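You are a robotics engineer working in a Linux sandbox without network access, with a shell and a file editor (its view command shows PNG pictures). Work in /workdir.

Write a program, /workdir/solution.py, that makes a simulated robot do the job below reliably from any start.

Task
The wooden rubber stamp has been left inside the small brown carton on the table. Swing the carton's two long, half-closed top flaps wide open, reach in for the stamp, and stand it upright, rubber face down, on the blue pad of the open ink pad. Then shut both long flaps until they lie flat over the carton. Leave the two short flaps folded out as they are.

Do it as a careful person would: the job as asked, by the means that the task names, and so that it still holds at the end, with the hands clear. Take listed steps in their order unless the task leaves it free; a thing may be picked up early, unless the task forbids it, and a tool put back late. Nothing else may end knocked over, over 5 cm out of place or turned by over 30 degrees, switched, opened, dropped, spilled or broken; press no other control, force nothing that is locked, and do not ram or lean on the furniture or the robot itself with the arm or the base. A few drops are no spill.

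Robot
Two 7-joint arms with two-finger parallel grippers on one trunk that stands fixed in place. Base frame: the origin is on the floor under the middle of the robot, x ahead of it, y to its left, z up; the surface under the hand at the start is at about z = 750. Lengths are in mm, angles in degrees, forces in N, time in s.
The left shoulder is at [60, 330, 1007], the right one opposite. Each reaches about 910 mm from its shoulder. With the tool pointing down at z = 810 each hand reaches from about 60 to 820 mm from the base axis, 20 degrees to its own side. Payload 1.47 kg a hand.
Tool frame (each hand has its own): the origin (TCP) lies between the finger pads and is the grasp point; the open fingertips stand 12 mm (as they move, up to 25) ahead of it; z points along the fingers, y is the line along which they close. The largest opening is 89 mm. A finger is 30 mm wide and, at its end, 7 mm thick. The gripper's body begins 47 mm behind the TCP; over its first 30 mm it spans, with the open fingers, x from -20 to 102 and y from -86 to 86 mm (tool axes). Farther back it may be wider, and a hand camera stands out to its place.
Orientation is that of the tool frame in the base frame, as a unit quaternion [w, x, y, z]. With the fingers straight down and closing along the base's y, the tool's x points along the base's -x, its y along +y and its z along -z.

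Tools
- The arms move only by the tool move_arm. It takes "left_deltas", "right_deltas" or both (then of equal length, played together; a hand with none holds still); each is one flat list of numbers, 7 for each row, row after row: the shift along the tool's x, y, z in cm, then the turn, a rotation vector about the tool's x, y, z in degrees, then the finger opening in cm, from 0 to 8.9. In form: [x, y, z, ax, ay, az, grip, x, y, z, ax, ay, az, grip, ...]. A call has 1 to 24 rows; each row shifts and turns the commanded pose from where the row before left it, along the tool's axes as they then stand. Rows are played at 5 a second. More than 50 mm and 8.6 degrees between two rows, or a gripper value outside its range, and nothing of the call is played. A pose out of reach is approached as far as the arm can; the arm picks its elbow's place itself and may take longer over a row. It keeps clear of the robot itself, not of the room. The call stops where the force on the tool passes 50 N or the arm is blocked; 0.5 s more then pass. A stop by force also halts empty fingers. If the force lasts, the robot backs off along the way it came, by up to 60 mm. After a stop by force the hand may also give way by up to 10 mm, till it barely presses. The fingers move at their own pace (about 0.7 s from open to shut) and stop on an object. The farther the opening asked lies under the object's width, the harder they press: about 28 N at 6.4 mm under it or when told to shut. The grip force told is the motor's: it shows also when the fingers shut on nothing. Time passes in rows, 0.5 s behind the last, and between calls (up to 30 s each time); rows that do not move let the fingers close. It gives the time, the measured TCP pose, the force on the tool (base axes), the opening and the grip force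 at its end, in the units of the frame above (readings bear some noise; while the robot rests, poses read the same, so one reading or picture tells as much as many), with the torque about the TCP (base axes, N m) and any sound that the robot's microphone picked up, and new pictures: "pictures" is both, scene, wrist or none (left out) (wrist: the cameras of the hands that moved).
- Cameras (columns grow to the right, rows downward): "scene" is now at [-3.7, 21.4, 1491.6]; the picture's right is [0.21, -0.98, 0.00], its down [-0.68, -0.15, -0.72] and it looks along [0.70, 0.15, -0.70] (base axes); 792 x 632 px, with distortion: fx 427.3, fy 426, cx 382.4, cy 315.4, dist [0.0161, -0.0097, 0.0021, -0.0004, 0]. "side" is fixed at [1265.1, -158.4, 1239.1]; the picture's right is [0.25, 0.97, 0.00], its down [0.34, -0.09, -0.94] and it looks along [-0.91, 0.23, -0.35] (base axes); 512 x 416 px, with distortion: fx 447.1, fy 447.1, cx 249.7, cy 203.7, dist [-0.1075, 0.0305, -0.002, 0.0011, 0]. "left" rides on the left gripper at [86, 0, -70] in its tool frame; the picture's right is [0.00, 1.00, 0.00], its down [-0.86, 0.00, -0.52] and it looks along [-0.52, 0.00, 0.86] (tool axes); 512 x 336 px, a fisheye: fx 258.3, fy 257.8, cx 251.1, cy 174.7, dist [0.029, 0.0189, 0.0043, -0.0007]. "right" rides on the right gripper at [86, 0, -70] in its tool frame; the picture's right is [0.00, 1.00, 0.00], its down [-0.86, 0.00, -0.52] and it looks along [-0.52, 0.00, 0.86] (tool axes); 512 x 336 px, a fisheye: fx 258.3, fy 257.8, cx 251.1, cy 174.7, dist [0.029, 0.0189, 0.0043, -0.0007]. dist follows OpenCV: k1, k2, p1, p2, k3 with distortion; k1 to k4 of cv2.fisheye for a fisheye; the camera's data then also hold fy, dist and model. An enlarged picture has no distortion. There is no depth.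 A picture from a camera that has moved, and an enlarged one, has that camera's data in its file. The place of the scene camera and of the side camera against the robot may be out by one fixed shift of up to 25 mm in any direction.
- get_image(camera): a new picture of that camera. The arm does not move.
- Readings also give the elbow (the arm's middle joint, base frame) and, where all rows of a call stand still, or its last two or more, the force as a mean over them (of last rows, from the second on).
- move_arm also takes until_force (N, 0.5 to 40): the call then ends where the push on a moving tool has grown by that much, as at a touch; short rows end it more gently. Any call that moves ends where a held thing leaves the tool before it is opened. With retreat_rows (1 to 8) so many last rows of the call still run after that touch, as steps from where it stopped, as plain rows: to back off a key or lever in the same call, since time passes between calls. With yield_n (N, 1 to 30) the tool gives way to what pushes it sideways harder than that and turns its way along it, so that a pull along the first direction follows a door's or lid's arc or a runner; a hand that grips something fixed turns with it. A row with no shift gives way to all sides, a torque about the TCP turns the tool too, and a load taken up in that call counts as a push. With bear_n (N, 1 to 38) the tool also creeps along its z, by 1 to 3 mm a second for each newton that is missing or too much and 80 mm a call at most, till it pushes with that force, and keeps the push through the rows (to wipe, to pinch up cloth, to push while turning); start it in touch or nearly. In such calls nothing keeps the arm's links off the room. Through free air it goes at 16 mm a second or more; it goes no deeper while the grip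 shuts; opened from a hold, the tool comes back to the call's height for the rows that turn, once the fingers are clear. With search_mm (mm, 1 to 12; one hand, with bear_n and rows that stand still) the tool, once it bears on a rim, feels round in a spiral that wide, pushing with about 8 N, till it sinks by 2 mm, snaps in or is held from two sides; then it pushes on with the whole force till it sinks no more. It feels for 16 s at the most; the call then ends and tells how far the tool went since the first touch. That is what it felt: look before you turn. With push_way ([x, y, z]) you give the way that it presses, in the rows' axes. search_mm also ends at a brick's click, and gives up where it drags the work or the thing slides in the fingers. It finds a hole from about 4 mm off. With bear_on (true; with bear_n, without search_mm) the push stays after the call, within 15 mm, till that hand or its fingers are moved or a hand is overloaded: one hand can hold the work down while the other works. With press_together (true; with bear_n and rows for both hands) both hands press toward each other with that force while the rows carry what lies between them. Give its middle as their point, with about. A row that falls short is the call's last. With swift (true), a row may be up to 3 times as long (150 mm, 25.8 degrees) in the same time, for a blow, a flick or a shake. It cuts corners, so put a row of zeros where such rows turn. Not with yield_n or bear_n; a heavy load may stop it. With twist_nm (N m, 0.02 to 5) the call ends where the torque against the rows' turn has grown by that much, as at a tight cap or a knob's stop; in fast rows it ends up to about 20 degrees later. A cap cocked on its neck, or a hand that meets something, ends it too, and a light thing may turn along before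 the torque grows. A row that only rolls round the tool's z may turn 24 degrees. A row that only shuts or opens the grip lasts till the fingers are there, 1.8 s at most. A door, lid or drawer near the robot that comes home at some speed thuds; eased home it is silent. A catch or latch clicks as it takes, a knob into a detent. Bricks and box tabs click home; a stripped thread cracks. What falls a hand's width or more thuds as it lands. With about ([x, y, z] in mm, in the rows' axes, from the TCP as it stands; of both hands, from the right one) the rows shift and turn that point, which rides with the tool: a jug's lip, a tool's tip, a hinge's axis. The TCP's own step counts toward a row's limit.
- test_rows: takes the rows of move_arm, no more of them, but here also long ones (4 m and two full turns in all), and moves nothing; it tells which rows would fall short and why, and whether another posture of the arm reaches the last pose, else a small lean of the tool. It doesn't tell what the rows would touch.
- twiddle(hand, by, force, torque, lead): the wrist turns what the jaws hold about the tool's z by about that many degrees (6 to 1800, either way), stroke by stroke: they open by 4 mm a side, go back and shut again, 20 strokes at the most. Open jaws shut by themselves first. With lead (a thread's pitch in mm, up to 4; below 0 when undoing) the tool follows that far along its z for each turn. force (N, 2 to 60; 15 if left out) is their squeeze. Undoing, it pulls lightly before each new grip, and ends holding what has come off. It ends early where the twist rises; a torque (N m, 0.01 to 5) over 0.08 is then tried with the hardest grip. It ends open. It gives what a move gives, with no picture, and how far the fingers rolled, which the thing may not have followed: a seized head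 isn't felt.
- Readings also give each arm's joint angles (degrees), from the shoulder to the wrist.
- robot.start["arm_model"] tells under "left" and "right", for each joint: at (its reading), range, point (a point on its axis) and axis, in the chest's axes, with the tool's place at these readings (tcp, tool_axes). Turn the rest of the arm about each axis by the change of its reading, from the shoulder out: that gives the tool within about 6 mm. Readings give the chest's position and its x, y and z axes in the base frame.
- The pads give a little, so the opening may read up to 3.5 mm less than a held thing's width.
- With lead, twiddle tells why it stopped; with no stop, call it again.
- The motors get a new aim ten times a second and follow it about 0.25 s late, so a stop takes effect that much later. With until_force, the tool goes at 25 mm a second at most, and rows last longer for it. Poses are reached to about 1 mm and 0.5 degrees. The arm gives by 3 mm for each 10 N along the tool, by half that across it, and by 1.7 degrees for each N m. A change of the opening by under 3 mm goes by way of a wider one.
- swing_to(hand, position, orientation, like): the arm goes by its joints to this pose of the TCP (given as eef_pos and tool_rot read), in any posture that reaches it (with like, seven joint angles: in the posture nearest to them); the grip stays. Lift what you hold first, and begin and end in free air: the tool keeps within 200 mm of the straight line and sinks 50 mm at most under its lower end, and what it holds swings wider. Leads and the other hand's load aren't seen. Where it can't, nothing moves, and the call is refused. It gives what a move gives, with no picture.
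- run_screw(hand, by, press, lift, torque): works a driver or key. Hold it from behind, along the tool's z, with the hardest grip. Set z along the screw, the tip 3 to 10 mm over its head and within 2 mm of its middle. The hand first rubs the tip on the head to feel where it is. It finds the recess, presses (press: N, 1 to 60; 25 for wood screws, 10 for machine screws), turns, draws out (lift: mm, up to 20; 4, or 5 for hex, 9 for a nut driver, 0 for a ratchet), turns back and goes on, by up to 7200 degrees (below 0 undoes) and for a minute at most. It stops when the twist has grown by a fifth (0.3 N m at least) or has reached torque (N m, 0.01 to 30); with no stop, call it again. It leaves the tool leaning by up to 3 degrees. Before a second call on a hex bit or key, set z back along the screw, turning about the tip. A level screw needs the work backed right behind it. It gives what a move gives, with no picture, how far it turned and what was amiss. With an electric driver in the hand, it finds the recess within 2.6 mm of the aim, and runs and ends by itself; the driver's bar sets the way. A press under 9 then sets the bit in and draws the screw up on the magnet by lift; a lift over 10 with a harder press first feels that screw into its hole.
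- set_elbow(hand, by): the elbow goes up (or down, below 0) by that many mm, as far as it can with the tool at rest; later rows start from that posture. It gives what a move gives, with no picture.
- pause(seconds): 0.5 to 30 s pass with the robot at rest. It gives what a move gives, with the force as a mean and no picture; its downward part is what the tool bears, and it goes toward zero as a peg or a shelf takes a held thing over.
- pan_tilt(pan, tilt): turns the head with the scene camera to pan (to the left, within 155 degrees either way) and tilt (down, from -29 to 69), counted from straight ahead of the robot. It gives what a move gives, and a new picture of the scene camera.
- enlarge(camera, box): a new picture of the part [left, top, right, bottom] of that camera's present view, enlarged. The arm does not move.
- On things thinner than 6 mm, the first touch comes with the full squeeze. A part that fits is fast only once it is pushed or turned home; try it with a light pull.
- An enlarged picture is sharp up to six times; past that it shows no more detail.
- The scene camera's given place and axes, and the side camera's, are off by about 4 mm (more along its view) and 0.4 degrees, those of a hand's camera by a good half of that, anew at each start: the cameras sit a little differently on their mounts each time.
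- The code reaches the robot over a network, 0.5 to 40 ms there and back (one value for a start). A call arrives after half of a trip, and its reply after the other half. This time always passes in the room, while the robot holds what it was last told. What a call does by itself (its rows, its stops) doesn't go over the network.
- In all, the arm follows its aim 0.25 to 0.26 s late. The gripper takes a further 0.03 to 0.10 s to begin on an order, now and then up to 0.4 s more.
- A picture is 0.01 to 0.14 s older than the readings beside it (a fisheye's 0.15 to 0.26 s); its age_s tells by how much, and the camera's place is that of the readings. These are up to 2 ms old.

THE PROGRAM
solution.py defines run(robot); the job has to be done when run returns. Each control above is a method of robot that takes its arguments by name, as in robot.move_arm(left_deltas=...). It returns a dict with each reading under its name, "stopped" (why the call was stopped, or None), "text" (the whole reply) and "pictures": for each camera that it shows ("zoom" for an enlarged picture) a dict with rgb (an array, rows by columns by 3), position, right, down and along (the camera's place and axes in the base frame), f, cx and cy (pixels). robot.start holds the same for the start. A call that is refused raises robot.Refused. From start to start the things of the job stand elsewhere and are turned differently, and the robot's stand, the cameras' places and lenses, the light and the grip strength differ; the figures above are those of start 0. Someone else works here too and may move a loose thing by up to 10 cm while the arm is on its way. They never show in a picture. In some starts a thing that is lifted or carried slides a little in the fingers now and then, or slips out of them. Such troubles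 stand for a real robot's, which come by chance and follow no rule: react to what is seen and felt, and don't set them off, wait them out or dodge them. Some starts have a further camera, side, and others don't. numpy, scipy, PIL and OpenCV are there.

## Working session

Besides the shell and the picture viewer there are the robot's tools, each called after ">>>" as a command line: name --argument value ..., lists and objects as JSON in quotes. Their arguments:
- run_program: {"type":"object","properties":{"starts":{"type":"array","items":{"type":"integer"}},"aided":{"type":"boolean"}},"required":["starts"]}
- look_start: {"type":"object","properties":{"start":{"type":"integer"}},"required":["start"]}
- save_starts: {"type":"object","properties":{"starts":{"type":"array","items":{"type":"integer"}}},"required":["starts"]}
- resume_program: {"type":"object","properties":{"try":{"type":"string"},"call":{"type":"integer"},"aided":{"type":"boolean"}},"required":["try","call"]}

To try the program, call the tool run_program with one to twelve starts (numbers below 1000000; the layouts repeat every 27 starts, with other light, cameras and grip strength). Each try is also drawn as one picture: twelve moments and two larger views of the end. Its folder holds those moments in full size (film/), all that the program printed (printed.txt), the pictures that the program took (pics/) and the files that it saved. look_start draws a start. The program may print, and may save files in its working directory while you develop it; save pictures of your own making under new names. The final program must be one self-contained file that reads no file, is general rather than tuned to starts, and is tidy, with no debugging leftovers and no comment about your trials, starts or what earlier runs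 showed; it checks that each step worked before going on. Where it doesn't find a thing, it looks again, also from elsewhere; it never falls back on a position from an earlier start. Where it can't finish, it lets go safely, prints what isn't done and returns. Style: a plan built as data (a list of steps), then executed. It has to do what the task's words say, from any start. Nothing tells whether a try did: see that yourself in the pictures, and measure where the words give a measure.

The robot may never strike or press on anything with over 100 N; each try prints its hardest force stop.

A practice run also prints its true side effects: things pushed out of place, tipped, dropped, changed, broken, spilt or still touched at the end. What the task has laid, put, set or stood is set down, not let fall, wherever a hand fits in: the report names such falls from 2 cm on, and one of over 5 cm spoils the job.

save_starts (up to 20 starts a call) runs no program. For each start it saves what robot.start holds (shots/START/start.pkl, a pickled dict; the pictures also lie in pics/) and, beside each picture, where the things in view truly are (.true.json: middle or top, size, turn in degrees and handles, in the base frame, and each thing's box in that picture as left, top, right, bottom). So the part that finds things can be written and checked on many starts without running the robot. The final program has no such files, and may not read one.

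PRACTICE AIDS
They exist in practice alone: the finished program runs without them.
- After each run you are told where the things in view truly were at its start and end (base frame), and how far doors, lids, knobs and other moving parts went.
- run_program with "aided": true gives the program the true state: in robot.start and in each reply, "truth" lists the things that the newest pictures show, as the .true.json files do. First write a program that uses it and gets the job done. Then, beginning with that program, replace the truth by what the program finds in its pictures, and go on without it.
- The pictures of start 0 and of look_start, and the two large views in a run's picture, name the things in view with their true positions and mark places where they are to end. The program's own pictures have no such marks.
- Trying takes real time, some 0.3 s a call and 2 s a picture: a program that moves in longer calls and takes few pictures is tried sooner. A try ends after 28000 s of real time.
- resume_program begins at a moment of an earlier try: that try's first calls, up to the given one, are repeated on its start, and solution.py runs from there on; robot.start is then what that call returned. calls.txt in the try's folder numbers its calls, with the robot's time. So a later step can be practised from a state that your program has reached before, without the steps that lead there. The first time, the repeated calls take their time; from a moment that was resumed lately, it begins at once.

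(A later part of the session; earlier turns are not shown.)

>>> run_program --starts '[0,2,4,5,8,11]' --aided true

```text
start 0: the program ran to its end; ended at 51 s after 26 calls; force stops 0; side effects: none; picture: runs/006_start0/film.png
truly, at the start (base frame, mm): small carton front flap middle [650.0, -149.0, 911.0], turned to 42.0 degrees (shut 0.0, open 170.0); small carton back flap middle [650.0, -31.0, 911.0], turned to 42.0 degrees (shut 0.0, open 170.0); rubber stamp middle [650.0, -90.0, 790.0], turned -90.0 degrees; ink pad top [663.0, 356.0, 764.0], turned 11.0 degrees; small carton left flap middle [485.0, -90.0, 880.0], turned to 170.0 degrees (shut 0.0, open 170.0); wire nippers middle [420.0, 235.0, 754.0], turned -94.0 degrees; blue nipper grip middle [454.0, 230.0, 754.0], turned to 22.0 degrees (shut 22.0, open 0.0); top blue notebook cover middle [456.0, 463.0, 912.0], turned to -0.0 degrees (shut 0.0, open 178.0); notebook middle [453.0, 457.0, 903.0], turned -87.0 degrees; notebook middle [456.0, 461.0, 909.0], turned -86.0 degrees; notebook middle [448.0, 455.0, 896.0], turned -86.0 degrees; notebook middle [451.0, 450.0, 890.0], turned -86.0 degrees; notebook middle [451.0, 448.0, 883.0], turned -85.0 degrees; notebook middle [452.0, 445.0, 877.0], turned -85.0 degrees; notebook middle [453.0, 444.0, 870.0], turned -86.0 degrees; notebook middle [451.0, 440.0, 864.0], turned -86.0 degrees
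truly, at the end (base frame, mm): small carton front flap middle [649.0, -223.0, 886.0], turned to 169.6 degrees (shut 0.0, open 170.0); small carton back flap middle [650.0, 44.0, 886.0], turned to 168.9 degrees (shut 0.0, open 170.0); rubber stamp middle [663.0, 357.0, 800.0], turned -169.0 degrees; ink pad top [663.0, 356.0, 764.0], turned 11.0 degrees; notebook middle [723.0, 570.0, 909.0], turned -91.0 degrees; notebook middle [725.0, 570.0, 896.0], turned -90.0 degrees; notebook middle [725.0, 568.0, 883.0], turned -92.0 degrees; notebook middle [727.0, 573.0, 922.0], turned -93.0 degrees; notebook middle [725.0, 574.0, 935.0], turned -91.0 degrees; notebook middle [724.0, 573.0, 948.0], turned -93.0 degrees; top purple notebook cover middle [724.0, 575.0, 951.0], turned to -0.0 degrees (shut 0.0, open 178.0); notebook middle [725.0, 570.0, 870.0], turned -92.0 degrees; ink pad middle [656.0, 392.0, 758.0], turned 11.0 degrees; notebook middle [722.0, 583.0, 915.0], turned 88.0 degrees; notebook middle [723.0, 582.0, 902.0], turned 90.0 degrees; notebook middle [722.0, 570.0, 857.0], turned -93.0 degrees
truly, parts that move: small carton front flap turns from 0 (shut) to 170 (open) degrees: 42 at the start, 42 to 169.6 on the way, 169.6 at the end; small carton back flap turns from 0 (shut) to 170 (open) degrees: 42 at the start, 42 to 168.9 on the way, 168.9 at the end; small carton left flap turns from 0 (shut) to 170 (open) degrees: 170 at the start, 170 to 170 on the way, 170 at the end; blue nipper grip turns from 22 (shut) to 0 (open) degrees: 22 at the start, 22 to 22 on the way, 22 at the end; top blue notebook cover turns from 0 (shut) to 178 (open) degrees: -0 at the start, -0 to -0 on the way, -0 at the end; small carton right flap turns from 0 (shut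) to 170 (open) degrees: 170 at the start, 170 to 170 on the way, 170 at the end; red nipper grip turns from 22 (shut) to 0 (open) degrees: 22 at the start, 22 to 22 on the way, 22 at the end; top pink notebook cover turns from 0 (shut) to 178 (open) degrees: -0 at the start, -0 to -0 on the way, -0 at the end
49.5 ([650.0, -89.0, 790.0], -90.0, 0, 'in tool', array([ -2.4,   0.5, 111.7])) pad [663.0, 356.0, 764.0] 11.0 [650.0, 1.0, 880.0]
 left t 38.2 p [646.9, -89.1, 813.6] F [-0.5, 0.0, 0.9] w 49.5 J [ 28.  45.  11.  88. -51.  26.  66.] stop None
## at 38.2 w 49.5 ([650.0, -89.0, 790.0], -90.0, 0, 'in tool', array([ 0.7, -0.6,  4.7])) pad [663.0, 356.0, 764.0] 11.0 [650.0, 1.0, 880.0]
 left t 39.2 p [647.2, -89.3, 813.5] F [0.4, -0.8, 0.3] w 30.8 J [ 28.  45.  11.  87. -51.  26.  66.] stop None
## grip 39.2 w 30.8 ([650.0, -90.0, 790.0], -90.0, 0, 'in tool', array([0.6, 0.2, 4.5])) pad [663.0, 356.0, 764.0] 11.0 [650.0, 1.0, 880.0]
 left t 41.4 p [619.3, -89.6, 1000.2] F [0.7, -0.5, -1.2] w 30.8 J [ 24.  27.  20.  87. -37.  44.  52.] stop None
## lift 41.4 w 30.8 ([622.0, -90.0, 977.0], -90.0, 0, 'in tool', array([ 0.6, -0.1,  4.2])) pad [663.0, 356.0, 764.0] 11.0 [650.0, 1.0, 880.0]
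 left t 45.0 p [663.0, 357.1, 997.6] F [0.1, -1.2, -0.1] w 30.8 J [-44.  38.  46.  75.   6.  79. -96.] stop None
## carry 45.0 w 30.8 ([663.0, 355.0, 974.0], -169.0, 0, 'in tool', array([-0.2,  0. ,  4.2])) pad [663.0, 356.0, 764.0] 11.0 [650.0, 1.0, 880.0]
 left t 46.9 p [661.9, 358.5, 846.6] F [-0.3, 0.9, -0.5] w 30.8 J [ -45.   46.   43.   88.    3.   60. -101.] stop None
## low 46.9 w 30.8 ([662.0, 356.0, 823.0], -169.0, 0, 'in tool', array([ 0.2, -0. ,  4.4])) pad [663.0, 356.0, 764.0] 11.0 [650.0, 1.0, 880.0]
 left t 49.6 p [663.2, 359.5, 823.7] F [-0.2, -0.4, 0.1] w 30.8 J [ -44.   48.   42.   88.    2.   58. -101.] stop stopped in row 10 (left hand): the force on the tool changed by as much as was asked; the commanded pose now lies on the row's line, as far along as the tool got
## down 49.6 w 30.8 ([663.0, 357.0, 800.0], -169.0, 1, 'in tool', array([0.2, 0.2, 4.5])) pad [663.0, 356.0, 764.0] 11.0 [650.0, 1.0, 880.0]
7, 9.4]
right_elbow: [-125.1, -357.4, 1238.5]
left joints allow a turn about the tool's z of: [100.0, -300.0]
chest position: [-0.1, 0.1, 1007.0]
chest axes: [[1.0, 0.0, 0.0], [0.0, 1.0, 0.0], [0.0, 0.0, 1.0]]
head pan, tilt: [12.3, 44.3]
stopped in row 10 (left hand): the force on the tool changed by as much as was asked; the commanded pose now lies on the row's line, as far along as the tool got
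 left t 51.2 p [664.3, 419.8, 920.5] F [-0.4, -0.5, -0.6] w 55.2 J [ -47.   45.   42.   76.    3.   75. -102.] stop None
## end 51.2 w 55.2 ([663.0, 357.0, 800.0], -169.0, 0, 'in tool', array([ -0.1,   2.8, 118.5])) pad [663.0, 356.0, 764.0] 11.0 [650.0, 1.0, 880.0]

start 2: the program ran to its end; ended at 50 s after 26 calls; force stops 0; side effects: none; picture: runs/006_start2/film.png
truly, at the start (base frame, mm): small carton front flap middle [600.0, -149.0, 911.0], turned to 42.0 degrees (shut 0.0, open 170.0); small carton back flap middle [600.0, -31.0, 911.0], turned to 42.0 degrees (shut 0.0, open 170.0); rubber stamp middle [600.0, -90.0, 790.0], turned -90.0 degrees; ink pad top [511.0, 247.0, 764.0], turned -117.0 degrees; small carton left flap middle [435.0, -90.0, 880.0], turned to 170.0 degrees (shut 0.0, open 170.0); wire nippers middle [370.0, 235.0, 754.0], turned -94.0 degrees; top blue notebook cover middle [406.0, 463.0, 912.0], turned to -0.0 degrees (shut 0.0, open 178.0); notebook middle [406.0, 461.0, 909.0], turned -86.0 degrees; notebook middle [403.0, 457.0, 903.0], turned -87.0 degrees; blue nipper grip middle [404.0, 230.0, 754.0], turned to 22.0 degrees (shut 22.0, open 0.0); notebook middle [398.0, 455.0, 896.0], turned -86.0 degrees; notebook middle [401.0, 450.0, 890.0], turned -86.0 degrees; notebook middle [401.0, 448.0, 883.0], turned -85.0 degrees; notebook middle [402.0, 445.0, 877.0], turned -85.0 degrees
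truly, at the end (base frame, mm): small carton front flap middle [599.0, -222.0, 886.0], turned to 169.5 degrees (shut 0.0, open 170.0); small carton back flap middle [600.0, 45.0, 886.0], turned to 169.8 degrees (shut 0.0, open 170.0); rubber stamp middle [511.0, 247.0, 800.0], turned -117.0 degrees; ink pad top [511.0, 247.0, 764.0], turned -117.0 degrees; notebook middle [400.0, 434.0, 851.0], turned -85.0 degrees; notebook middle [402.0, 445.0, 877.0], turned -85.0 degrees; notebook middle [401.0, 440.0, 864.0], turned -86.0 degrees; notebook middle [403.0, 439.0, 857.0], turned -85.0 degrees; notebook middle [403.0, 444.0, 870.0], turned -86.0 degrees; notebook middle [401.0, 434.0, 844.0], turned -86.0 degrees; notebook middle [401.0, 448.0, 883.0], turned -85.0 degrees; notebook middle [403.0, 431.0, 837.0], turned -85.0 degrees; notebook middle [401.0, 450.0, 890.0], turned -86.0 degrees; notebook middle [403.0, 432.0, 831.0], turned -85.0 degrees; notebook middle [403.0, 457.0, 903.0], turned -87.0 degrees; notebook middle [398.0, 455.0, 896.0], turned -86.0 degrees
truly, parts that move: small carton front flap turns from 0 (shut) to 170 (open) degrees: 42 at the start, 42 to 169.5 on the way, 169.5 at the end; small carton back flap turns from 0 (shut) to 170 (open) degrees: 42 at the start, 42 to 169.8 on the way, 169.8 at the end; small carton left flap turns from 0 (shut) to 170 (open) degrees: 170 at the start, 170 to 170 on the way, 170 at the end; top blue notebook cover turns from 0 (shut) to 178 (open) degrees: -0 at the start, -0 to -0 on the way, -0 at the end; blue nipper grip turns from 22 (shut) to 0 (open) degrees: 22 at the start, 22 to 22 on the way, 22 at the end; red nipper grip turns from 22 (shut) to 0 (open) degrees: 22 at the start, 22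 to 22 on the way, 22 at the end; small carton right flap turns from 0 (shut) to 170 (open) degrees: 170 at the start, 170 to 170 on the way, 170 at the end; top pink notebook cover turns from 0 (shut) to 178 (open) degrees: -0 at the start, -0 to -0 on the way, -0 at the end
35.5 w 50.0 ([599.0, -89.0, 790.0], -90.0, 0, 'in tool', array([ -1.3,  -1.2, 110.2])) pad [511.0, 247.0, 764.0] -117.0 [600.0, 1.0, 880.0]
 left t 37.6 p [595.4, -87.4, 816.3] F [-0.5, 0.2, -0.2] w 50.0 J [ 29.  38.  12.  98. -57.  25.  75.] stop None
## at 37.6 w 50.0 ([599.0, -89.0, 790.0], -90.0, 0, 'in tool', array([-0.1,  0.9,  7.4])) pad [511.0, 247.0, 764.0] -117.0 [600.0, 1.0, 880.0]
 left t 38.5 p [595.4, -87.6, 816.8] F [1.2, -0.9, 0.2] w 30.7 J [ 29.  38.  12.  98. -57.  25.  75.] stop None
## grip 38.5 w 30.7 ([600.0, -88.0, 790.0], -90.0, 0, 'in tool', array([ 0.3, -0.4,  8.2])) pad [511.0, 247.0, 764.0] -117.0 [600.0, 1.0, 880.0]
 left t 41.4 p [567.5, -90.2, 997.9] F [0.3, 0.4, 0.3] w 30.7 J [ 25.  20.  22.  98. -38.  42.  58.] stop None
## lift 41.4 w 30.7 ([572.0, -91.0, 971.0], -90.0, 0, 'in tool', array([0.2, 0. , 8.3])) pad [511.0, 247.0, 764.0] -117.0 [600.0, 1.0, 880.0]
 left t 44.3 p [511.9, 248.1, 998.7] F [0.2, 0.9, -0.4] w 30.7 J [ 14. -20.  -8. 142.  25.  32. -49.] stop None
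## carry 44.3 w 30.7 ([515.0, 245.0, 972.0], -117.0, 1, 'in tool', array([0.1, 0.6, 8. ])) pad [511.0, 247.0, 764.0] -117.0 [600.0, 1.0, 880.0]
 left t 46.1 p [509.5, 248.4, 844.6] F [0.4, 1.2, -0.1] w 30.7 J [ 29.   1. -17. 146.  74.  13. -94.] stop None
## low 46.1 w 30.7 ([513.0, 246.0, 818.0], -117.0, 0, 'in tool', array([ 0.1, -0.2,  7.8])) pad [511.0, 247.0, 764.0] -117.0 [600.0, 1.0, 880.0]
 left t 48.3 p [508.0, 249.6, 826.7] F [0.0, 0.0, -0.5] w 30.7 J [  29.    4.  -16.  144.   82.   13. -103.] stop stopped in row 9 (left hand): the force on the tool changed by as much as was asked; the commanded pose now lies on the row's line, as far along as the tool got
## down 48.3 w 30.7 ([511.0, 247.0, 800.0], -117.0, 0, 'in tool', array([-0.2,  0.3,  7.8])) pad [511.0, 247.0, 764.0] -117.0 [600.0, 1.0, 880.0]
7.6, 13.9]
right_elbow: [-125.0, -379.2, 1233.6]
left joints allow a turn about the tool's z of: [70.0, -270.0]
chest position: [0.2, 0.2, 1006.9]
chest axes: [[1.0, 0.0, 0.0], [0.0, 1.0, 0.0], [0.0, 0.0, 1.0]]
head pan, tilt: [-1.9, 41.8]
stopped in row 9 (left hand): the force on the tool changed by as much as was asked; the commanded pose now lies on the row's line, as far along as the tool got
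 left t 50.0 p [458.1, 287.9, 921.6] F [0.6, 0.3, 0.3] w 55.1 J [ 14. -24. -12. 158.  36.  24. -66.] stop None
## end 50.0 w 55.1 ([511.0, 247.0, 800.0], -117.0, 0, 'in tool', array([  2.4,  -0.1, 121.6])) pad [511.0, 247.0, 764.0] -117.0 [600.0, 1.0, 880.0]

start 4: the program ran to its end; ended at 51 s after 26 calls; force stops 0; side effects: none; picture: runs/006_start4/film.png
truly, at the start (base frame, mm): small carton front flap middle [650.0, -149.0, 911.0], turned to 42.0 degrees (shut 0.0, open 170.0); small carton back flap middle [650.0, -31.0, 911.0], turned to 42.0 degrees (shut 0.0, open 170.0); rubber stamp middle [650.0, -90.0, 790.0], turned -90.0 degrees; ink pad top [623.0, 218.0, 764.0], turned -82.0 degrees; small carton left flap middle [485.0, -90.0, 880.0], turned to 170.0 degrees (shut 0.0, open 170.0); wire nippers middle [420.0, 235.0, 754.0], turned -94.0 degrees; blue nipper grip middle [454.0, 230.0, 754.0], turned to 22.0 degrees (shut 22.0, open 0.0); wire offcut middle [388.0, 295.0, 754.0], turned -80.0 degrees; notebook middle [453.0, 457.0, 903.0], turned -87.0 degrees; notebook middle [451.0, 450.0, 890.0], turned -86.0 degrees; notebook middle [448.0, 455.0, 896.0], turned -86.0 degrees; notebook middle [456.0, 461.0, 909.0], turned -86.0 degrees; top blue notebook cover middle [456.0, 463.0, 912.0], turned to -0.0 degrees (shut 0.0, open 178.0); notebook middle [451.0, 448.0, 883.0], turned -85.0 degrees; notebook middle [452.0, 445.0, 877.0], turned -85.0 degrees; notebook middle [453.0, 444.0, 870.0], turned -86.0 degrees
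truly, at the end (base frame, mm): small carton front flap middle [649.0, -222.0, 888.0], turned to 167.2 degrees (shut 0.0, open 170.0); small carton back flap middle [649.0, 45.0, 885.0], turned to 170.0 degrees (shut 0.0, open 170.0); rubber stamp middle [623.0, 217.0, 800.0], turned -82.0 degrees; ink pad top [623.0, 218.0, 764.0], turned -82.0 degrees; ink pad middle [659.0, 223.0, 758.0], turned -82.0 degrees; blue nipper grip middle [454.0, 230.0, 754.0], turned to 22.0 degrees (shut 22.0, open 0.0); wire nippers middle [420.0, 235.0, 754.0], turned -94.0 degrees; notebook middle [450.0, 434.0, 851.0], turned -85.0 degrees; notebook middle [453.0, 431.0, 837.0], turned -85.0 degrees; notebook middle [451.0, 434.0, 844.0], turned -86.0 degrees; notebook middle [453.0, 439.0, 857.0], turned -85.0 degrees; wire offcut middle [388.0, 295.0, 754.0], turned -80.0 degrees; notebook middle [451.0, 440.0, 864.0], turned -86.0 degrees; notebook middle [452.0, 445.0, 877.0], turned -85.0 degrees; notebook middle [453.0, 444.0, 870.0], turned -86.0 degrees; notebook middle [453.0, 432.0, 831.0], turned -85.0 degrees
truly, parts that move: small carton front flap turns from 0 (shut) to 170 (open) degrees: 42 at the start, 42 to 167.2 on the way, 167.2 at the end; small carton back flap turns from 0 (shut) to 170 (open) degrees: 42 at the start, 42 to 170 on the way, 170 at the end; small carton left flap turns from 0 (shut) to 170 (open) degrees: 170 at the start, 170 to 170 on the way, 170 at the end; blue nipper grip turns from 22 (shut) to 0 (open) degrees: 22 at the start, 22 to 22 on the way, 22 at the end; top blue notebook cover turns from 0 (shut) to 178 (open) degrees: -0 at the start, -0 to -0 on the way, -0 at the end; small carton right flap turns from 0 (shut) to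 170 (open) degrees: 170 at the start, 170 to 170 on the way, 170 at the end; red nipper grip turns from 22 (shut) to 0 (open) degrees: 22 at the start, 22 to 22 on the way, 22 at the end; top pink notebook cover turns from 0 (shut) to 178 (open) degrees: -0 at the start, -0 to -0 on the way, -0 at the end
ne
## near 36.8 w 49.4 ([649.0, -89.0, 790.0], -90.0, 0, 'in tool', array([ -0.5,  -1.8, 112.7])) pad [623.0, 218.0, 764.0] -82.0 [649.0, 1.0, 880.0]
 left t 38.9 p [646.1, -88.4, 813.7] F [-0.9, -0.9, 1.1] w 49.4 J [ 27.  45.  13.  88. -53.  27.  68.] stop None
## at 38.9 w 49.4 ([649.0, -89.0, 790.0], -90.0, 0, 'in tool', array([0.5, 0.1, 4.7])) pad [623.0, 218.0, 764.0] -82.0 [649.0, 1.0, 880.0]
 left t 40.0 p [645.9, -88.2, 813.4] F [0.2, -0.7, 0.6] w 30.6 J [ 27.  45.  13.  88. -54.  27.  68.] stop None
## grip 40.0 w 30.6 ([649.0, -89.0, 790.0], -90.0, 0, 'in tool', array([0.9, 0.2, 4.6])) pad [623.0, 218.0, 764.0] -82.0 [649.0, 1.0, 880.0]
 left t 42.2 p [620.2, -88.8, 1000.0] F [0.8, -0.1, -0.4] w 30.6 J [ 23.  27.  22.  87. -38.  44.  53.] stop None
## lift 42.2 w 30.6 ([624.0, -90.0, 977.0], -90.0, 0, 'in tool', array([ 1.6, -0.5,  4.5])) pad [623.0, 218.0, 764.0] -82.0 [649.0, 1.0, 880.0]
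 left t 44.9 p [624.1, 217.0, 1000.1] F [1.1, -0.8, -1.8] w 30.6 J [ -3.   1.  15. 124. -13.  25.  20.] stop None
## carry 44.9 w 30.6 ([628.0, 217.0, 977.0], -82.0, 0, 'in tool', array([ 1.7, -0.1,  4.7])) pad [623.0, 218.0, 764.0] -82.0 [649.0, 1.0, 880.0]
 left t 46.7 p [618.7, 219.0, 846.1] F [0.6, -0.7, -0.4] w 30.6 J [  9.  17.  -2. 129. -46.   3.  51.] stop None
## low 46.7 w 30.6 ([622.0, 219.0, 822.0], -82.0, 0, 'in tool', array([ 0.6, -0.1,  5.2])) pad [623.0, 218.0, 764.0] -82.0 [649.0, 1.0, 880.0]
 left t 49.1 p [619.6, 217.5, 823.4] F [-1.1, -0.5, 1.5] w 30.6 J [ 15.  21.  -9. 128. -52.  -0.  57.] stop stopped in row 9 (left hand): the force on the tool changed by as much as was asked; the commanded pose now lies on the row's line, as far along as the tool got
## down 49.1 w 30.6 ([623.0, 217.0, 800.0], -82.0, 0, 'in tool', array([ 1.1, -0.6,  4.7])) pad [623.0, 218.0, 764.0] -82.0 [649.0, 1.0, 880.0]
7.0, 11.1]
right_elbow: [-128.0, -363.1, 1233.4]
left joints allow a turn about the tool's z of: [250.0, -220.0]
chest position: [0.0, 0.0, 1006.8]
chest axes: [[1.0, 0.0, 0.0], [0.0, 1.0, 0.0], [0.0, 0.0, 1.0]]
head pan, tilt: [2.5, 52.8]
stopped in row 9 (left hand): the force on the tool changed by as much as was asked; the commanded pose now lies on the row's line, as far along as the tool got
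 left t 51.0 p [558.7, 220.9, 922.7] F [0.5, 0.1, -0.7] w 55.0 J [  5.  -3.   6. 142. -23.  11.  30.] stop None
## end 51.0 w 55.0 ([623.0, 217.0, 800.0], -82.0, 0, 'in tool', array([  1.1,   1.2, 121.2])) pad [623.0, 218.0, 764.0] -82.0 [649.0, 1.0, 880.0]

start 5: the program ran to its end; ended at 51 s after 26 calls; force stops 0; side effects: none; picture: runs/006_start5/film.png
truly, at the start (base frame, mm): small carton front flap middle [650.0, -99.0, 911.0], turned to 42.0 degrees (shut 0.0, open 170.0); small carton back flap middle [650.0, 19.0, 911.0], turned to 42.0 degrees (shut 0.0, open 170.0); rubber stamp middle [650.0, -40.0, 790.0], turned -90.0 degrees; ink pad top [612.0, 367.0, 764.0], turned -38.0 degrees; small carton left flap middle [485.0, -40.0, 880.0], turned to 170.0 degrees (shut 0.0, open 170.0); wire nippers middle [420.0, 285.0, 754.0], turned -94.0 degrees; blue nipper grip middle [454.0, 280.0, 754.0], turned to 22.0 degrees (shut 22.0, open 0.0); notebook middle [451.0, 500.0, 890.0], turned -86.0 degrees; notebook middle [453.0, 507.0, 903.0], turned -87.0 degrees; notebook middle [448.0, 505.0, 896.0], turned -86.0 degrees; notebook middle [456.0, 511.0, 909.0], turned -86.0 degrees; top blue notebook cover middle [456.0, 513.0, 912.0], turned to -0.0 degrees (shut 0.0, open 178.0); notebook middle [451.0, 498.0, 883.0], turned -85.0 degrees; notebook middle [452.0, 495.0, 877.0], turned -85.0 degrees; notebook middle [453.0, 494.0, 870.0], turned -86.0 degrees; notebook middle [451.0, 490.0, 864.0], turned -86.0 degrees
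truly, at the end (base frame, mm): small carton front flap middle [650.0, -174.0, 885.0], turned to 170.0 degrees (shut 0.0, open 170.0); small carton back flap middle [649.0, 93.0, 886.0], turned to 169.3 degrees (shut 0.0, open 170.0); rubber stamp middle [613.0, 366.0, 800.0], turned -38.0 degrees; ink pad top [612.0, 367.0, 764.0], turned -38.0 degrees; ink pad middle [635.0, 395.0, 758.0], turned -38.0 degrees; blue nipper grip middle [454.0, 280.0, 754.0], turned to 22.0 degrees (shut 22.0, open 0.0); notebook middle [450.0, 484.0, 851.0], turned -85.0 degrees; notebook middle [453.0, 489.0, 857.0], turned -85.0 degrees; notebook middle [452.0, 495.0, 877.0], turned -85.0 degrees; notebook middle [451.0, 490.0, 864.0], turned -86.0 degrees; notebook middle [453.0, 494.0, 870.0], turned -86.0 degrees; notebook middle [453.0, 481.0, 837.0], turned -85.0 degrees; notebook middle [451.0, 484.0, 844.0], turned -86.0 degrees; notebook middle [451.0, 498.0, 883.0], turned -85.0 degrees; notebook middle [451.0, 500.0, 890.0], turned -86.0 degrees; notebook middle [453.0, 482.0, 831.0], turned -85.0 degrees
truly, parts that move: small carton front flap turns from 0 (shut) to 170 (open) degrees: 42 at the start, 42 to 170 on the way, 170 at the end; small carton back flap turns from 0 (shut) to 170 (open) degrees: 42 at the start, 42 to 169.3 on the way, 169.3 at the end; small carton left flap turns from 0 (shut) to 170 (open) degrees: 170 at the start, 170 to 170 on the way, 170 at the end; blue nipper grip turns from 22 (shut) to 0 (open) degrees: 22 at the start, 22 to 22 on the way, 22 at the end; top blue notebook cover turns from 0 (shut) to 178 (open) degrees: -0 at the start, -0 to -0 on the way, -0 at the end; small carton right flap turns from 0 (shut) to 170 (open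) degrees: 170 at the start, 170 to 170 on the way, 170 at the end; red nipper grip turns from 22 (shut) to 0 (open) degrees: 22 at the start, 22 to 22 on the way, 22 at the end; top pink notebook cover turns from 0 (shut) to 178 (open) degrees: -0 at the start, -0 to -0 on the way, -0 at the end
near 36.5 w 50.2 ([649.0, -41.0, 790.0], -90.0, 0, 'in tool', array([ -0.3,  -1.7, 108.7])) pad [612.0, 367.0, 764.0] -38.0 [649.0, 49.0, 880.0]
 left t 38.6 p [645.6, -40.3, 815.9] F [0.4, -0.5, -0.1] w 50.2 J [ 28.  40.   5.  97. -48.  20.  64.] stop None
## at 38.6 w 50.2 ([649.0, -41.0, 790.0], -90.0, 0, 'in tool', array([-0.2,  0.1,  6.8])) pad [612.0, 367.0, 764.0] -38.0 [649.0, 49.0, 880.0]
 left t 39.6 p [645.7, -40.2, 816.0] F [0.2, -0.2, 1.4] w 30.8 J [ 28.  39.   5.  97. -48.  20.  64.] stop None
## grip 39.6 w 30.8 ([649.0, -41.0, 790.0], -90.0, 0, 'in tool', array([-0.3,  0.2,  6.9])) pad [612.0, 367.0, 764.0] -38.0 [649.0, 49.0, 880.0]
 left t 41.7 p [618.9, -40.8, 999.6] F [0.6, 0.3, -0.5] w 30.8 J [ 23.  20.  16.  97. -32.  38.  47.] stop None
## lift 41.7 w 30.8 ([623.0, -41.0, 974.0], -90.0, 0, 'in tool', array([0.6, 0.5, 7. ])) pad [612.0, 367.0, 764.0] -38.0 [649.0, 49.0, 880.0]
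 left t 45.0 p [611.6, 367.3, 999.7] F [0.4, -0.8, -0.8] w 30.8 J [  5.   0.  -3. 120. -34.  41.  67.] stop None
## carry 45.0 w 30.8 ([614.0, 370.0, 974.0], -38.0, 0, 'in tool', array([ 0. , -0.4,  6.7])) pad [612.0, 367.0, 764.0] -38.0 [649.0, 49.0, 880.0]
 left t 46.8 p [610.4, 366.2, 844.3] F [0.8, -0.2, 0.4] w 30.8 J [  6.  16.  -7. 126. -56.  23.  91.] stop None
## low 46.8 w 30.8 ([613.0, 369.0, 818.0], -38.0, 0, 'in tool', array([-0.1, -0.3,  7.4])) pad [612.0, 367.0, 764.0] -38.0 [649.0, 49.0, 880.0]
 left t 49.2 p [610.2, 364.0, 825.8] F [-0.2, 0.1, 0.3] w 30.8 J [  7.  18.  -9. 126. -59.  21.  95.] stop stopped in row 9 (left hand): the force on the tool changed by as much as was asked; the commanded pose now lies on the row's line, as far along as the tool got
## down 49.2 w 30.8 ([613.0, 366.0, 800.0], -38.0, 0, 'in tool', array([-0.2,  0.4,  6.7])) pad [612.0, 367.0, 764.0] -38.0 [649.0, 49.0, 880.0]
.4, 11.4]
right_elbow: [-126.6, -365.0, 1236.6]
left joints allow a turn about the tool's z of: [270.0, -170.0]
chest position: [0.0, 0.1, 1007.1]
chest axes: [[1.0, 0.0, 0.0], [0.0, 1.0, 0.0], [0.0, 0.0, 1.0]]
head pan, tilt: [20.1, 33.5]
stopped in row 9 (left hand): the force on the tool changed by as much as was asked; the commanded pose now lies on the row's line, as far along as the tool got
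 left t 51.2 p [563.9, 325.1, 920.5] F [0.2, 0.1, -0.7] w 55.2 J [ 10.  -1.  -3. 133. -46.  34.  84.] stop None
## end 51.2 w 55.2 ([613.0, 366.0, 800.0], -38.0, 0, 'in tool', array([  1.1,   2.3, 119.1])) pad [612.0, 367.0, 764.0] -38.0 [649.0, 49.0, 880.0]

start 8: the program ran to its end; ended at 46 s after 27 calls; force stops 1, the hardest at 55 N; side effects: none; picture: runs/006_start8/film.png
truly, at the start (base frame, mm): small carton front flap middle [650.0, -149.0, 911.0], turned to 42.0 degrees (shut 0.0, open 170.0); small carton back flap middle [650.0, -31.0, 911.0], turned to 42.0 degrees (shut 0.0, open 170.0); rubber stamp middle [650.0, -90.0, 790.0], turned -90.0 degrees; ink pad top [708.0, 381.0, 764.0], turned 90.0 degrees; small carton left flap middle [485.0, -90.0, 880.0], turned to 170.0 degrees (shut 0.0, open 170.0); wire nippers middle [420.0, 235.0, 754.0], turned -94.0 degrees; blue nipper grip middle [454.0, 230.0, 754.0], turned to 22.0 degrees (shut 22.0, open 0.0); notebook middle [453.0, 457.0, 903.0], turned -87.0 degrees; notebook middle [448.0, 455.0, 896.0], turned -86.0 degrees; top blue notebook cover middle [456.0, 463.0, 912.0], turned to -0.0 degrees (shut 0.0, open 178.0); notebook middle [451.0, 450.0, 890.0], turned -86.0 degrees; notebook middle [456.0, 461.0, 909.0], turned -86.0 degrees; notebook middle [451.0, 448.0, 883.0], turned -85.0 degrees; notebook middle [452.0, 445.0, 877.0], turned -85.0 degrees; notebook middle [453.0, 444.0, 870.0], turned -86.0 degrees; notebook middle [451.0, 440.0, 864.0], turned -86.0 degrees
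truly, at the end (base frame, mm): small carton front flap middle [687.0, -171.0, 882.0], turned to -0.0 degrees (shut 0.0, open 170.0); small carton back flap middle [654.0, 6.0, 885.0], turned to 170.0 degrees (shut 0.0, open 170.0); rubber stamp middle [679.0, -125.0, 790.0], turned -79.0 degrees; ink pad top [708.0, 381.0, 764.0], turned 90.0 degrees; ink pad middle [672.0, 381.0, 758.0], turned 90.0 degrees; notebook middle [723.0, 570.0, 909.0], turned -91.0 degrees; notebook middle [725.0, 570.0, 896.0], turned -90.0 degrees; notebook middle [725.0, 568.0, 883.0], turned -92.0 degrees; notebook middle [727.0, 573.0, 922.0], turned -93.0 degrees; notebook middle [725.0, 574.0, 935.0], turned -91.0 degrees; notebook middle [724.0, 573.0, 948.0], turned -93.0 degrees; top purple notebook cover middle [724.0, 575.0, 951.0], turned to -0.0 degrees (shut 0.0, open 178.0); notebook middle [725.0, 570.0, 870.0], turned -92.0 degrees; notebook middle [722.0, 570.0, 857.0], turned -93.0 degrees; notebook middle [722.0, 583.0, 915.0], turned 88.0 degrees; notebook middle [723.0, 582.0, 902.0], turned 90.0 degrees
truly, parts that move: small carton front flap turns from 0 (shut) to 170 (open) degrees: 42 at the start, -0 to 42 on the way, -0 at the end; small carton back flap turns from 0 (shut) to 170 (open) degrees: 42 at the start, 42 to 170 on the way, 170 at the end; small carton left flap turns from 0 (shut) to 170 (open) degrees: 170 at the start, 170 to 170 on the way, 170 at the end; blue nipper grip turns from 22 (shut) to 0 (open) degrees: 22 at the start, 22 to 22 on the way, 22 at the end; top blue notebook cover turns from 0 (shut) to 178 (open) degrees: -0 at the start, -0 to -0 on the way, -0 at the end; small carton right flap turns from 0 (shut) to 170 (open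) degrees: 170 at the start, 170 to 170 on the way, 170 at the end; red nipper grip turns from 22 (shut) to 0 (open) degrees: 22 at the start, 22 to 22 on the way, 22 at the end; top pink notebook cover turns from 0 (shut) to 178 (open) degrees: -0 at the start, -0 to -0 on the way, -0 at the end
645.0, -107.0, 790.0], -84.0, 0, 'in tool', array([ -3. ,  19. , 107.7])) pad [708.0, 381.0, 764.0] 90.0 [636.0, -17.0, 880.0]
 left t 30.7 p [624.8, -124.7, 893.0] F [0.5, 0.7, 1.3] w 55.4 J [ 32.  36.   9.  92. -42.  23.  62.] stop stopped in row 7 (left hand): the force on the tool passed its limit at 55 N (the readings are from after the stop); the commanded pose is now the measured one
## at 30.7 w 55.4 ([671.0, -137.0, 790.0], -77.0, 0, 'in tool', array([-8.9, -6.5, 95.2])) pad [708.0, 381.0, 764.0] 90.0 [652.0, -49.0, 880.0]
 left t 31.9 p [627.0, -122.7, 898.1] F [-1.3, -0.4, 6.0] w 0.0 J [ 32.  36.   8.  92. -42.  23.  62.] stop None
## grip 31.9 w 0.0 ([679.0, -125.0, 790.0], -79.0, 0, 'in tool', array([ -9.2, -17.3, 100.4])) pad [708.0, 381.0, 764.0] 90.0 [662.0, -37.0, 880.0]
 left t 33.5 p [614.5, -107.3, 995.6] F [0.4, 0.1, -0.6] w 0.0 J [ 32.  28.  13.  85. -33.  44.  51.] stop None
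## lift 33.5 w 0.0 ([679.0, -125.0, 790.0], -79.0, 0, 'in tool', array([-40.7,   7.7, 192.9])) pad [708.0, 381.0, 764.0] 90.0 [662.0, -37.0, 880.0]
 left t 38.2 p [708.4, 380.4, 998.5] F [0.6, -1.3, -0.7] w 0.0 J [-23.  17.  17. 102.  19.  36. -44.] stop None
## carry 38.2 w 0.0 ([679.0, -125.0, 790.0], -79.0, 0, 'in tool', array([ 45.2, 477.1, 249.3])) pad [708.0, 381.0, 764.0] 90.0 [662.0, -37.0, 880.0]
 left t 40.8 p [705.7, 382.0, 847.0] F [-0.5, 1.0, 0.5] w 0.0 J [-27.  30.  23. 110.  21.  14. -52.] stop None
## low 40.8 w 0.0 ([679.0, -125.0, 790.0], -79.0, 0, 'in tool', array([128.3, 477.4, 121.6])) pad [708.0, 381.0, 764.0] 90.0 [662.0, -37.0, 880.0]
 left t 43.4 p [703.9, 383.1, 816.5] F [-0.6, -0.5, 0.5] w 0.0 J [-28.  34.  24. 111.  22.  11. -55.] stop None
## down 43.4 w 0.0 ([679.0, -125.0, 790.0], -79.0, 0, 'in tool', array([145.4, 477.2, 100. ])) pad [708.0, 381.0, 764.0] 90.0 [662.0, -37.0, 880.0]
.0, -0.03, 0.03]
right_gripper_width: 0.0
right_grip_force: 22.7
right_joint angles: [-140.4, -96.2, 22.7, 109.4, 62.2, 154.2, 175.9]
right_elbow: [301.1, -157.4, 1021.1]
left joints allow a turn about the tool's z of: [180.0, -260.0]
chest position: [0.0, -0.1, 1007.1]
chest axes: [[1.0, 0.0, 0.0], [0.0, 1.0, 0.0], [0.0, 0.0, 1.0]]
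head pan, tilt: [15.6, 43.6]
stops so far: 1, the hardest at 55 N
 left t 45.9 p [648.8, 405.2, 921.8] F [-0.3, -0.5, 0.5] w 55.3 J [-38.  14.  29. 120.  28.  23. -57.] stop None
## end 45.9 w 55.3 ([679.0, -125.0, 790.0], -79.0, 0, 'in tool', array([137.8, 476.6, 220. ])) pad [708.0, 381.0, 764.0] 90.0 [662.0, -37.0, 880.0]

start 11: the program ran to its end; ended at 50 s after 26 calls; force stops 0; side effects: none; picture: runs/006_start11/film.png
truly, at the start (base frame, mm): small carton front flap middle [600.0, -149.0, 911.0], turned to 42.0 degrees (shut 0.0, open 170.0); small carton back flap middle [600.0, -31.0, 911.0], turned to 42.0 degrees (shut 0.0, open 170.0); rubber stamp middle [600.0, -90.0, 790.0], turned -90.0 degrees; ink pad top [637.0, 339.0, 764.0], turned 57.0 degrees; small carton left flap middle [435.0, -90.0, 880.0], turned to 170.0 degrees (shut 0.0, open 170.0); wire nippers middle [370.0, 235.0, 754.0], turned -94.0 degrees; blue nipper grip middle [404.0, 230.0, 754.0], turned to 22.0 degrees (shut 22.0, open 0.0); top blue notebook cover middle [406.0, 463.0, 912.0], turned to -0.0 degrees (shut 0.0, open 178.0); notebook middle [406.0, 461.0, 909.0], turned -86.0 degrees; notebook middle [403.0, 457.0, 903.0], turned -87.0 degrees; notebook middle [398.0, 455.0, 896.0], turned -86.0 degrees; notebook middle [401.0, 450.0, 890.0], turned -86.0 degrees; notebook middle [401.0, 448.0, 883.0], turned -85.0 degrees; notebook middle [402.0, 445.0, 877.0], turned -85.0 degrees; notebook middle [403.0, 444.0, 870.0], turned -86.0 degrees; notebook middle [401.0, 440.0, 864.0], turned -86.0 degrees
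truly, at the end (base frame, mm): small carton front flap middle [600.0, -223.0, 885.0], turned to 170.0 degrees (shut 0.0, open 170.0); small carton back flap middle [600.0, 44.0, 885.0], turned to 170.0 degrees (shut 0.0, open 170.0); rubber stamp middle [636.0, 340.0, 800.0], turned -124.0 degrees; ink pad top [638.0, 339.0, 764.0], turned 57.0 degrees; ink pad middle [608.0, 359.0, 758.0], turned 57.0 degrees; notebook middle [406.0, 461.0, 909.0], turned -86.0 degrees; top blue notebook cover middle [406.0, 463.0, 912.0], turned to -0.0 degrees (shut 0.0, open 178.0); notebook middle [403.0, 457.0, 903.0], turned -87.0 degrees; notebook middle [402.0, 445.0, 877.0], turned -85.0 degrees; notebook middle [401.0, 450.0, 890.0], turned -86.0 degrees; notebook middle [403.0, 444.0, 870.0], turned -86.0 degrees; notebook middle [401.0, 448.0, 883.0], turned -85.0 degrees; notebook middle [673.0, 570.0, 909.0], turned -91.0 degrees; notebook middle [403.0, 439.0, 857.0], turned -85.0 degrees; notebook middle [401.0, 440.0, 864.0], turned -86.0 degrees; notebook middle [398.0, 455.0, 896.0], turned -86.0 degrees
truly, parts that move: small carton front flap turns from 0 (shut) to 170 (open) degrees: 42 at the start, 42 to 170 on the way, 170 at the end; small carton back flap turns from 0 (shut) to 170 (open) degrees: 42 at the start, 42 to 170 on the way, 170 at the end; small carton left flap turns from 0 (shut) to 170 (open) degrees: 170 at the start, 170 to 170 on the way, 170 at the end; blue nipper grip turns from 22 (shut) to 0 (open) degrees: 22 at the start, 22 to 22 on the way, 22 at the end; top blue notebook cover turns from 0 (shut) to 178 (open) degrees: -0 at the start, -0 to -0 on the way, -0 at the end; small carton right flap turns from 0 (shut) to 170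 (open) degrees: 170 at the start, 170 to 170 on the way, 170 at the end; red nipper grip turns from 22 (shut) to 0 (open) degrees: 22 at the start, 22 to 22 on the way, 22 at the end; top pink notebook cover turns from 0 (shut) to 178 (open) degrees: -0 at the start, -0 to -0 on the way, -0 at the end
p None
## near 34.9 w 50.1 ([600.0, -90.0, 790.0], -90.0, 0, 'in tool', array([ -0.8,   1.4, 110.9])) pad [637.0, 339.0, 764.0] 57.0 [600.0, 0.0, 880.0]
 left t 36.9 p [598.1, -89.3, 815.6] F [0.3, 0.3, 0.2] w 50.6 J [ 35.  38.   5.  98. -52.  23.  73.] stop None
## at 36.9 w 50.6 ([600.0, -90.0, 790.0], -90.0, 0, 'in tool', array([-1.3,  0.4,  5.8])) pad [637.0, 339.0, 764.0] 57.0 [600.0, 0.0, 880.0]
 left t 38.1 p [598.0, -89.2, 815.2] F [0.2, 0.0, 0.4] w 30.7 J [ 35.  38.   5.  98. -52.  23.  73.] stop None
## grip 38.1 w 30.7 ([600.0, -90.0, 790.0], -90.0, 0, 'in tool', array([-1.1, -0.5,  5.4])) pad [637.0, 339.0, 764.0] 57.0 [600.0, 0.0, 880.0]
 left t 40.4 p [571.3, -89.7, 1000.3] F [0.4, 0.0, 0.3] w 30.7 J [ 30.  19.  15.  97. -34.  41.  54.] stop None
## lift 40.4 w 30.7 ([573.0, -90.0, 975.0], -91.0, 1, 'in tool', array([-1.3, -0. ,  5.4])) pad [637.0, 339.0, 764.0] 57.0 [600.0, 0.0, 880.0]
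 left t 44.1 p [635.6, 339.1, 999.3] F [-0.1, 0.6, -0.7] w 30.7 J [-10.   6.   2. 113.  35.  45. -72.] stop None
## carry 44.1 w 30.7 ([637.0, 338.0, 974.0], -123.0, 0, 'in tool', array([-1.3, -0.1,  5.4])) pad [637.0, 339.0, 764.0] 57.0 [600.0, 0.0, 880.0]
 left t 45.9 p [633.9, 341.2, 846.2] F [-0.2, -0.7, -0.7] w 30.7 J [-12.  20.   7. 120.  51.  28. -92.] stop None
## low 45.9 w 30.7 ([635.0, 340.0, 821.0], -123.0, 1, 'in tool', array([-1.4,  0.1,  5.3])) pad [637.0, 339.0, 764.0] 57.0 [600.0, 0.0, 880.0]
 left t 48.2 p [635.4, 340.9, 825.2] F [-0.1, 0.3, 0.0] w 30.7 J [-12.  23.   8. 119.  53.  26. -95.] stop stopped in row 9 (left hand): the force on the tool changed by as much as was asked; the commanded pose now lies on the row's line, as far along as the tool got
## down 48.2 w 30.7 ([636.0, 340.0, 800.0], -124.0, 1, 'in tool', array([-1.2, -0.4,  5.4])) pad [638.0, 339.0, 764.0] 57.0 [600.0, 0.0, 880.0]
6, 15.2]
right_elbow: [-124.6, -384.6, 1234.3]
left joints allow a turn about the tool's z of: [160.0, -280.0]
chest position: [-0.0, 0.1, 1006.9]
chest axes: [[1.0, 0.0, 0.0], [0.0, 1.0, 0.0], [0.0, 0.0, 1.0]]
head pan, tilt: [-5.3, 37.7]
stopped in row 9 (left hand): the force on the tool changed by as much as was asked; the commanded pose now lies on the row's line, as far along as the tool got
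 left t 50.0 p [590.2, 382.6, 921.7] F [0.0, -0.5, 0.2] w 55.5 J [-16.   6.   3. 125.  44.  39. -88.] stop None
## end 50.0 w 55.5 ([636.0, 340.0, 800.0], -124.0, 0, 'in tool', array([ -0.4,  -0. , 119.4])) pad [638.0, 339.0, 764.0] 57.0 [600.0, 0.0, 880.0]
```

```bash
cd /workdir; python3 -c "
import pickle,numpy as np
for s in range(27):
    d=pickle.load(open(f'shots/{s}/start.pkl','rb'))
    c=d['pictures']['scene']
    print(s,np.round(d['left_joint angles']).astype(int),np.round(d['right_joint angles']).astype(int),np.round(d['right_elbow']).astype(int),c['position'].round(),c['f'],c['rgb'].shape[:2],d['pictures']['left']['f'],d['pictures']['left']['model'],d['pictures']['left']['rgb'].shape[:2])
"; head -8 runs/006_start8/printed.txt
```

```text
0 [  53  -20  -15  108   -5   91 -142] [  64  -38  -25  121  -15   94 -138] [  15 -467 1267] [  -4.   21. 1492.] 427.3 (632, 792) 258.3 fisheye (336, 512)
1 [  70  -25  -28  112  -12   90 -136] [  56  -29  -20  118   -9   89 -141] [  20 -418 1289] [  -6.   -2. 1486.] 395.7 (632, 792) 258.3 fisheye (336, 512)
2 [  53  -16  -15   98   -4   98 -142] [  67  -34  -26  111  -14   99 -137] [  35 -451 1278] [ 1.000e+00 -4.000e+00  1.496e+03] 329.5 (632, 792) 258.3 fisheye (336, 512)
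3 [  63  -18  -22  100   -7   96 -139] [  70  -31  -27  104  -14  104 -137] [  43 -444 1283] [   3.   26. 1505.] 360.1 (632, 792) 258.3 fisheye (336, 512)
4 [  51  -19  -13  112   -4   86 -141] [  65  -38  -24  113  -15  102 -138] [  19 -469 1269] [ -12.    4. 1478.] 346.5 (632, 792) 258.3 fisheye (336, 512)
5 [  58  -28  -21  120  -10   87 -140] [  62  -28  -23  113  -11   93 -139] [  30 -427 1290] [   2.   38. 1512.] 328.6 (632, 792) 258.3 fisheye (336, 512)
6 [  52  -14  -12  111   -3   83 -140] [  58  -29  -21  122  -10   85 -140] [  21 -421 1287] [ -17.   16. 1473.] 331.7 (632, 792) 258.3 fisheye (336, 512)
7 [  44  -18   -8  115   -2   83 -143] [  69  -35  -26  106  -15  105 -137] [  33 -457 1276] [ -18.   15. 1472.] 327.4 (632, 792) 258.3 fisheye (336, 512)
8 [  63  -28  -24  120  -11   86 -138] [-40 -14  -6 106  -2  88 134] [  41 -323 1302] [  -4.   27. 1493.] 332.5 (632, 792) 258.3 fisheye (336, 512)
9 [  75  -30  -31  107  -15   99 -134] [  62  -27  -23  117  -10   88 -139] [  33 -420 1291] [  -8.  -11. 1484.] 341.9 (632, 792) 258.3 fisheye (336, 512)
10 [  68  -22  -26  102  -10   98 -138] [  70  -31  -27  110  -14   98 -136] [  45 -443 1281] [  -4.    4. 1488.] 388.1 (632, 792) 258.3 fisheye (336, 512)
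11 [  63  -21  -23  107   -8   92 -139] [  71  -23  -28   98  -11  102 -138] [  59 -409 1295] [   5.  -10. 1504.] 396.1 (632, 792) 258.3 fisheye (336, 512)
12 [  63  -20  -23  104   -7   94 -139] [  69  -31  -27  112  -14   96 -136] [  43 -444 1280] [   5.    3. 1504.] 388.2 (632, 792) 258.3 fisheye (336, 512)
13 [  52  -15  -14   99   -4   95 -141] [  70  -30  -27  103  -14  104 -137] [  48 -438 1284] [ -12.  -14. 1478.] 365.7 (632, 792) 258.3 fisheye (336, 512)
14 [  53  -16  -14  101   -4   94 -141] [  68  -33  -28  120  -15   90 -136] [  38 -450 1279] [   0.   18. 1497.] 384.0 (632, 792) 258.3 fisheye (336, 512)
15 [  43  -13   -5  104   -1   89 -142] [  84  -37  -46  115  -26   92 -137] [  82 -479 1262] [  -2.  -33. 1500.] 368.8 (632, 792) 258.3 fisheye (336, 512)
16 [  47  -21  -11  112   -4   88 -143] [  69  -35  -27  111  -15  101 -136] [  36 -462 1274] [  -7.  -29. 1490.] 415.0 (632, 792) 258.3 fisheye (336, 512)
17 [  62  -19  -22   98   -7  100 -140] [  68  -35  -27  117  -15   95 -136] [  34 -458 1277] [   9.    8. 1512.] 360.4 (632, 792) 258.3 fisheye (336, 512)
18 [  44  -11   -6   97   -1   94 -141] [  76  -44  -38  114  -26  102 -139] [  49 -508 1248] [  -4.  -14. 1490.] 394.2 (632, 792) 258.3 fisheye (336, 512)
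19 [  38  -14   -2  100    0   94 -144] [  63  -42  -24  118  -16  102 -138] [   7 -484 1256] [   9.  -12. 1514.] 320.0 (632, 792) 258.3 fisheye (336, 512)
20 [  37  -10    3  105    0   85 -140] [  68  -40  -24  108  -16  109 -137] [  24 -481 1260] [   0.   -7. 1494.] 379.4 (632, 792) 258.3 fisheye (336, 512)
21 [  68  -22  -26  102  -10   98 -138] [  69  -32  -27  113  -14   96 -136] [  40 -444 1280] [  -8.  -13. 1483.] 408.1 (632, 792) 258.3 fisheye (336, 512)
22 [  34   -8    4   88    0  100 -142] [  87  -47  -48  114  -34  100 -137] [  91 -523 1230] [   6.   -5. 1505.] 371.4 (632, 792) 258.3 fisheye (336, 512)
23 [  45  -14   -7  110   -2   84 -141] [  69  -32  -27  111  -14   98 -136] [  41 -445 1282] [   7.   -2. 1508.] 357.3 (632, 792) 258.3 fisheye (336, 512)
24 [  45  -14   -7  102   -2   92 -142] [  64  -40  -24  118  -16   99 -138] [  12 -475 1266] [ -16.  -23. 1476.] 378.3 (632, 792) 258.3 fisheye (336, 512)
25 [  40   -9   -1   94    0   95 -141] [  69  -34  -27  109  -15  101 -136] [  36 -454 1276] [ -12.  -30. 1483.] 392.5 (632, 792) 258.3 fisheye (336, 512)
26 [  39  -15   -4   96   -1   98 -145] [  63  -36  -24  121  -14   93 -138] [  17 -457 1271] [ 1.000e+00 -1.200e+01  1.496e+03] 350.5 (632, 792) 258.3 fisheye (336, 512)
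 right t 3.6 p [391.7, -340.2, 1102.5] F [-1.3, 0.6, -0.4] w 0.0 J [-140.  -96.   23.  109.   62.  154.  175.] stop None
 left t 8.9 p [400.0, 200.2, 1100.1] F [0.7, 0.3, 0.5] w 0.0 J [ 27. -22.  -5. 116.  -2.  85.  23.] stop None
 right t 10.4 p [393.2, -341.1, 1102.5] F [-0.2, 0.2, 0.5] w 0.0 J [-141.  -96.   23.  109.   62.  154.  176.] stop None
 right t 11.9 p [391.7, -340.2, 1100.7] F [-0.7, -0.1, -1.0] w 0.0 J [-140.  -96.   23.  109.   62.  154.  176.] stop None
 right t 12.7 p [391.8, -340.3, 1100.8] F [-0.2, -0.1, -0.2] w 0.0 J [-140.  -96.   23.  109.   62.  154.  176.] stop None
 left t 16.5 p [640.3, -90.6, 948.8] F [-0.5, -0.3, -0.4] w 0.0 J [ 37.  33.   4.  85. -39.  41.  66.] stop None
 left t 20.7 p [636.2, 62.0, 919.2] F [-0.5, 0.6, 2.6] w 0.0 J [ 26.  19.  -0. 113. -43.  22.  63.] stop None
 left t 23.6 p [421.3, 299.6, 1100.2] F [0.4, 0.5, 0.3] w 0.0 J [ 21. -51. -10. 148. -20.  49.  20.] stop None
```

>>> save_starts --starts '[35,62,42,43,45,49,1008,1015,500016,777]'

```text
shots/35: start.pkl, pics/000_scene.true.json, pics/000_right.true.json, pics/000_left.true.json, pics/000_side.true.json
shots/62: start.pkl, pics/000_scene.true.json, pics/000_right.true.json, pics/000_left.true.json, pics/000_side.true.json
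shots/42: start.pkl, pics/000_scene.true.json, pics/000_right.true.json, pics/000_left.true.json, pics/000_side.true.json
shots/43: start.pkl, pics/000_scene.true.json, pics/000_right.true.json, pics/000_left.true.json, pics/000_side.true.json
shots/45: start.pkl, pics/000_scene.true.json, pics/000_right.true.json, pics/000_left.true.json, pics/000_side.true.json
shots/49: start.pkl, pics/000_scene.true.json, pics/000_right.true.json, pics/000_left.true.json, pics/000_side.true.json
shots/1008: start.pkl, pics/000_scene.true.json, pics/000_right.true.json, pics/000_left.true.json, pics/000_side.true.json
shots/1015: start.pkl, pics/000_scene.true.json, pics/000_right.true.json, pics/000_left.true.json, pics/000_side.true.json
shots/500016: start.pkl, pics/000_scene.true.json, pics/000_right.true.json, pics/000_left.true.json, pics/000_side.true.json
shots/777: start.pkl, pics/000_scene.true.json, pics/000_right.true.json, pics/000_left.true.json, pics/000_side.true.json
```

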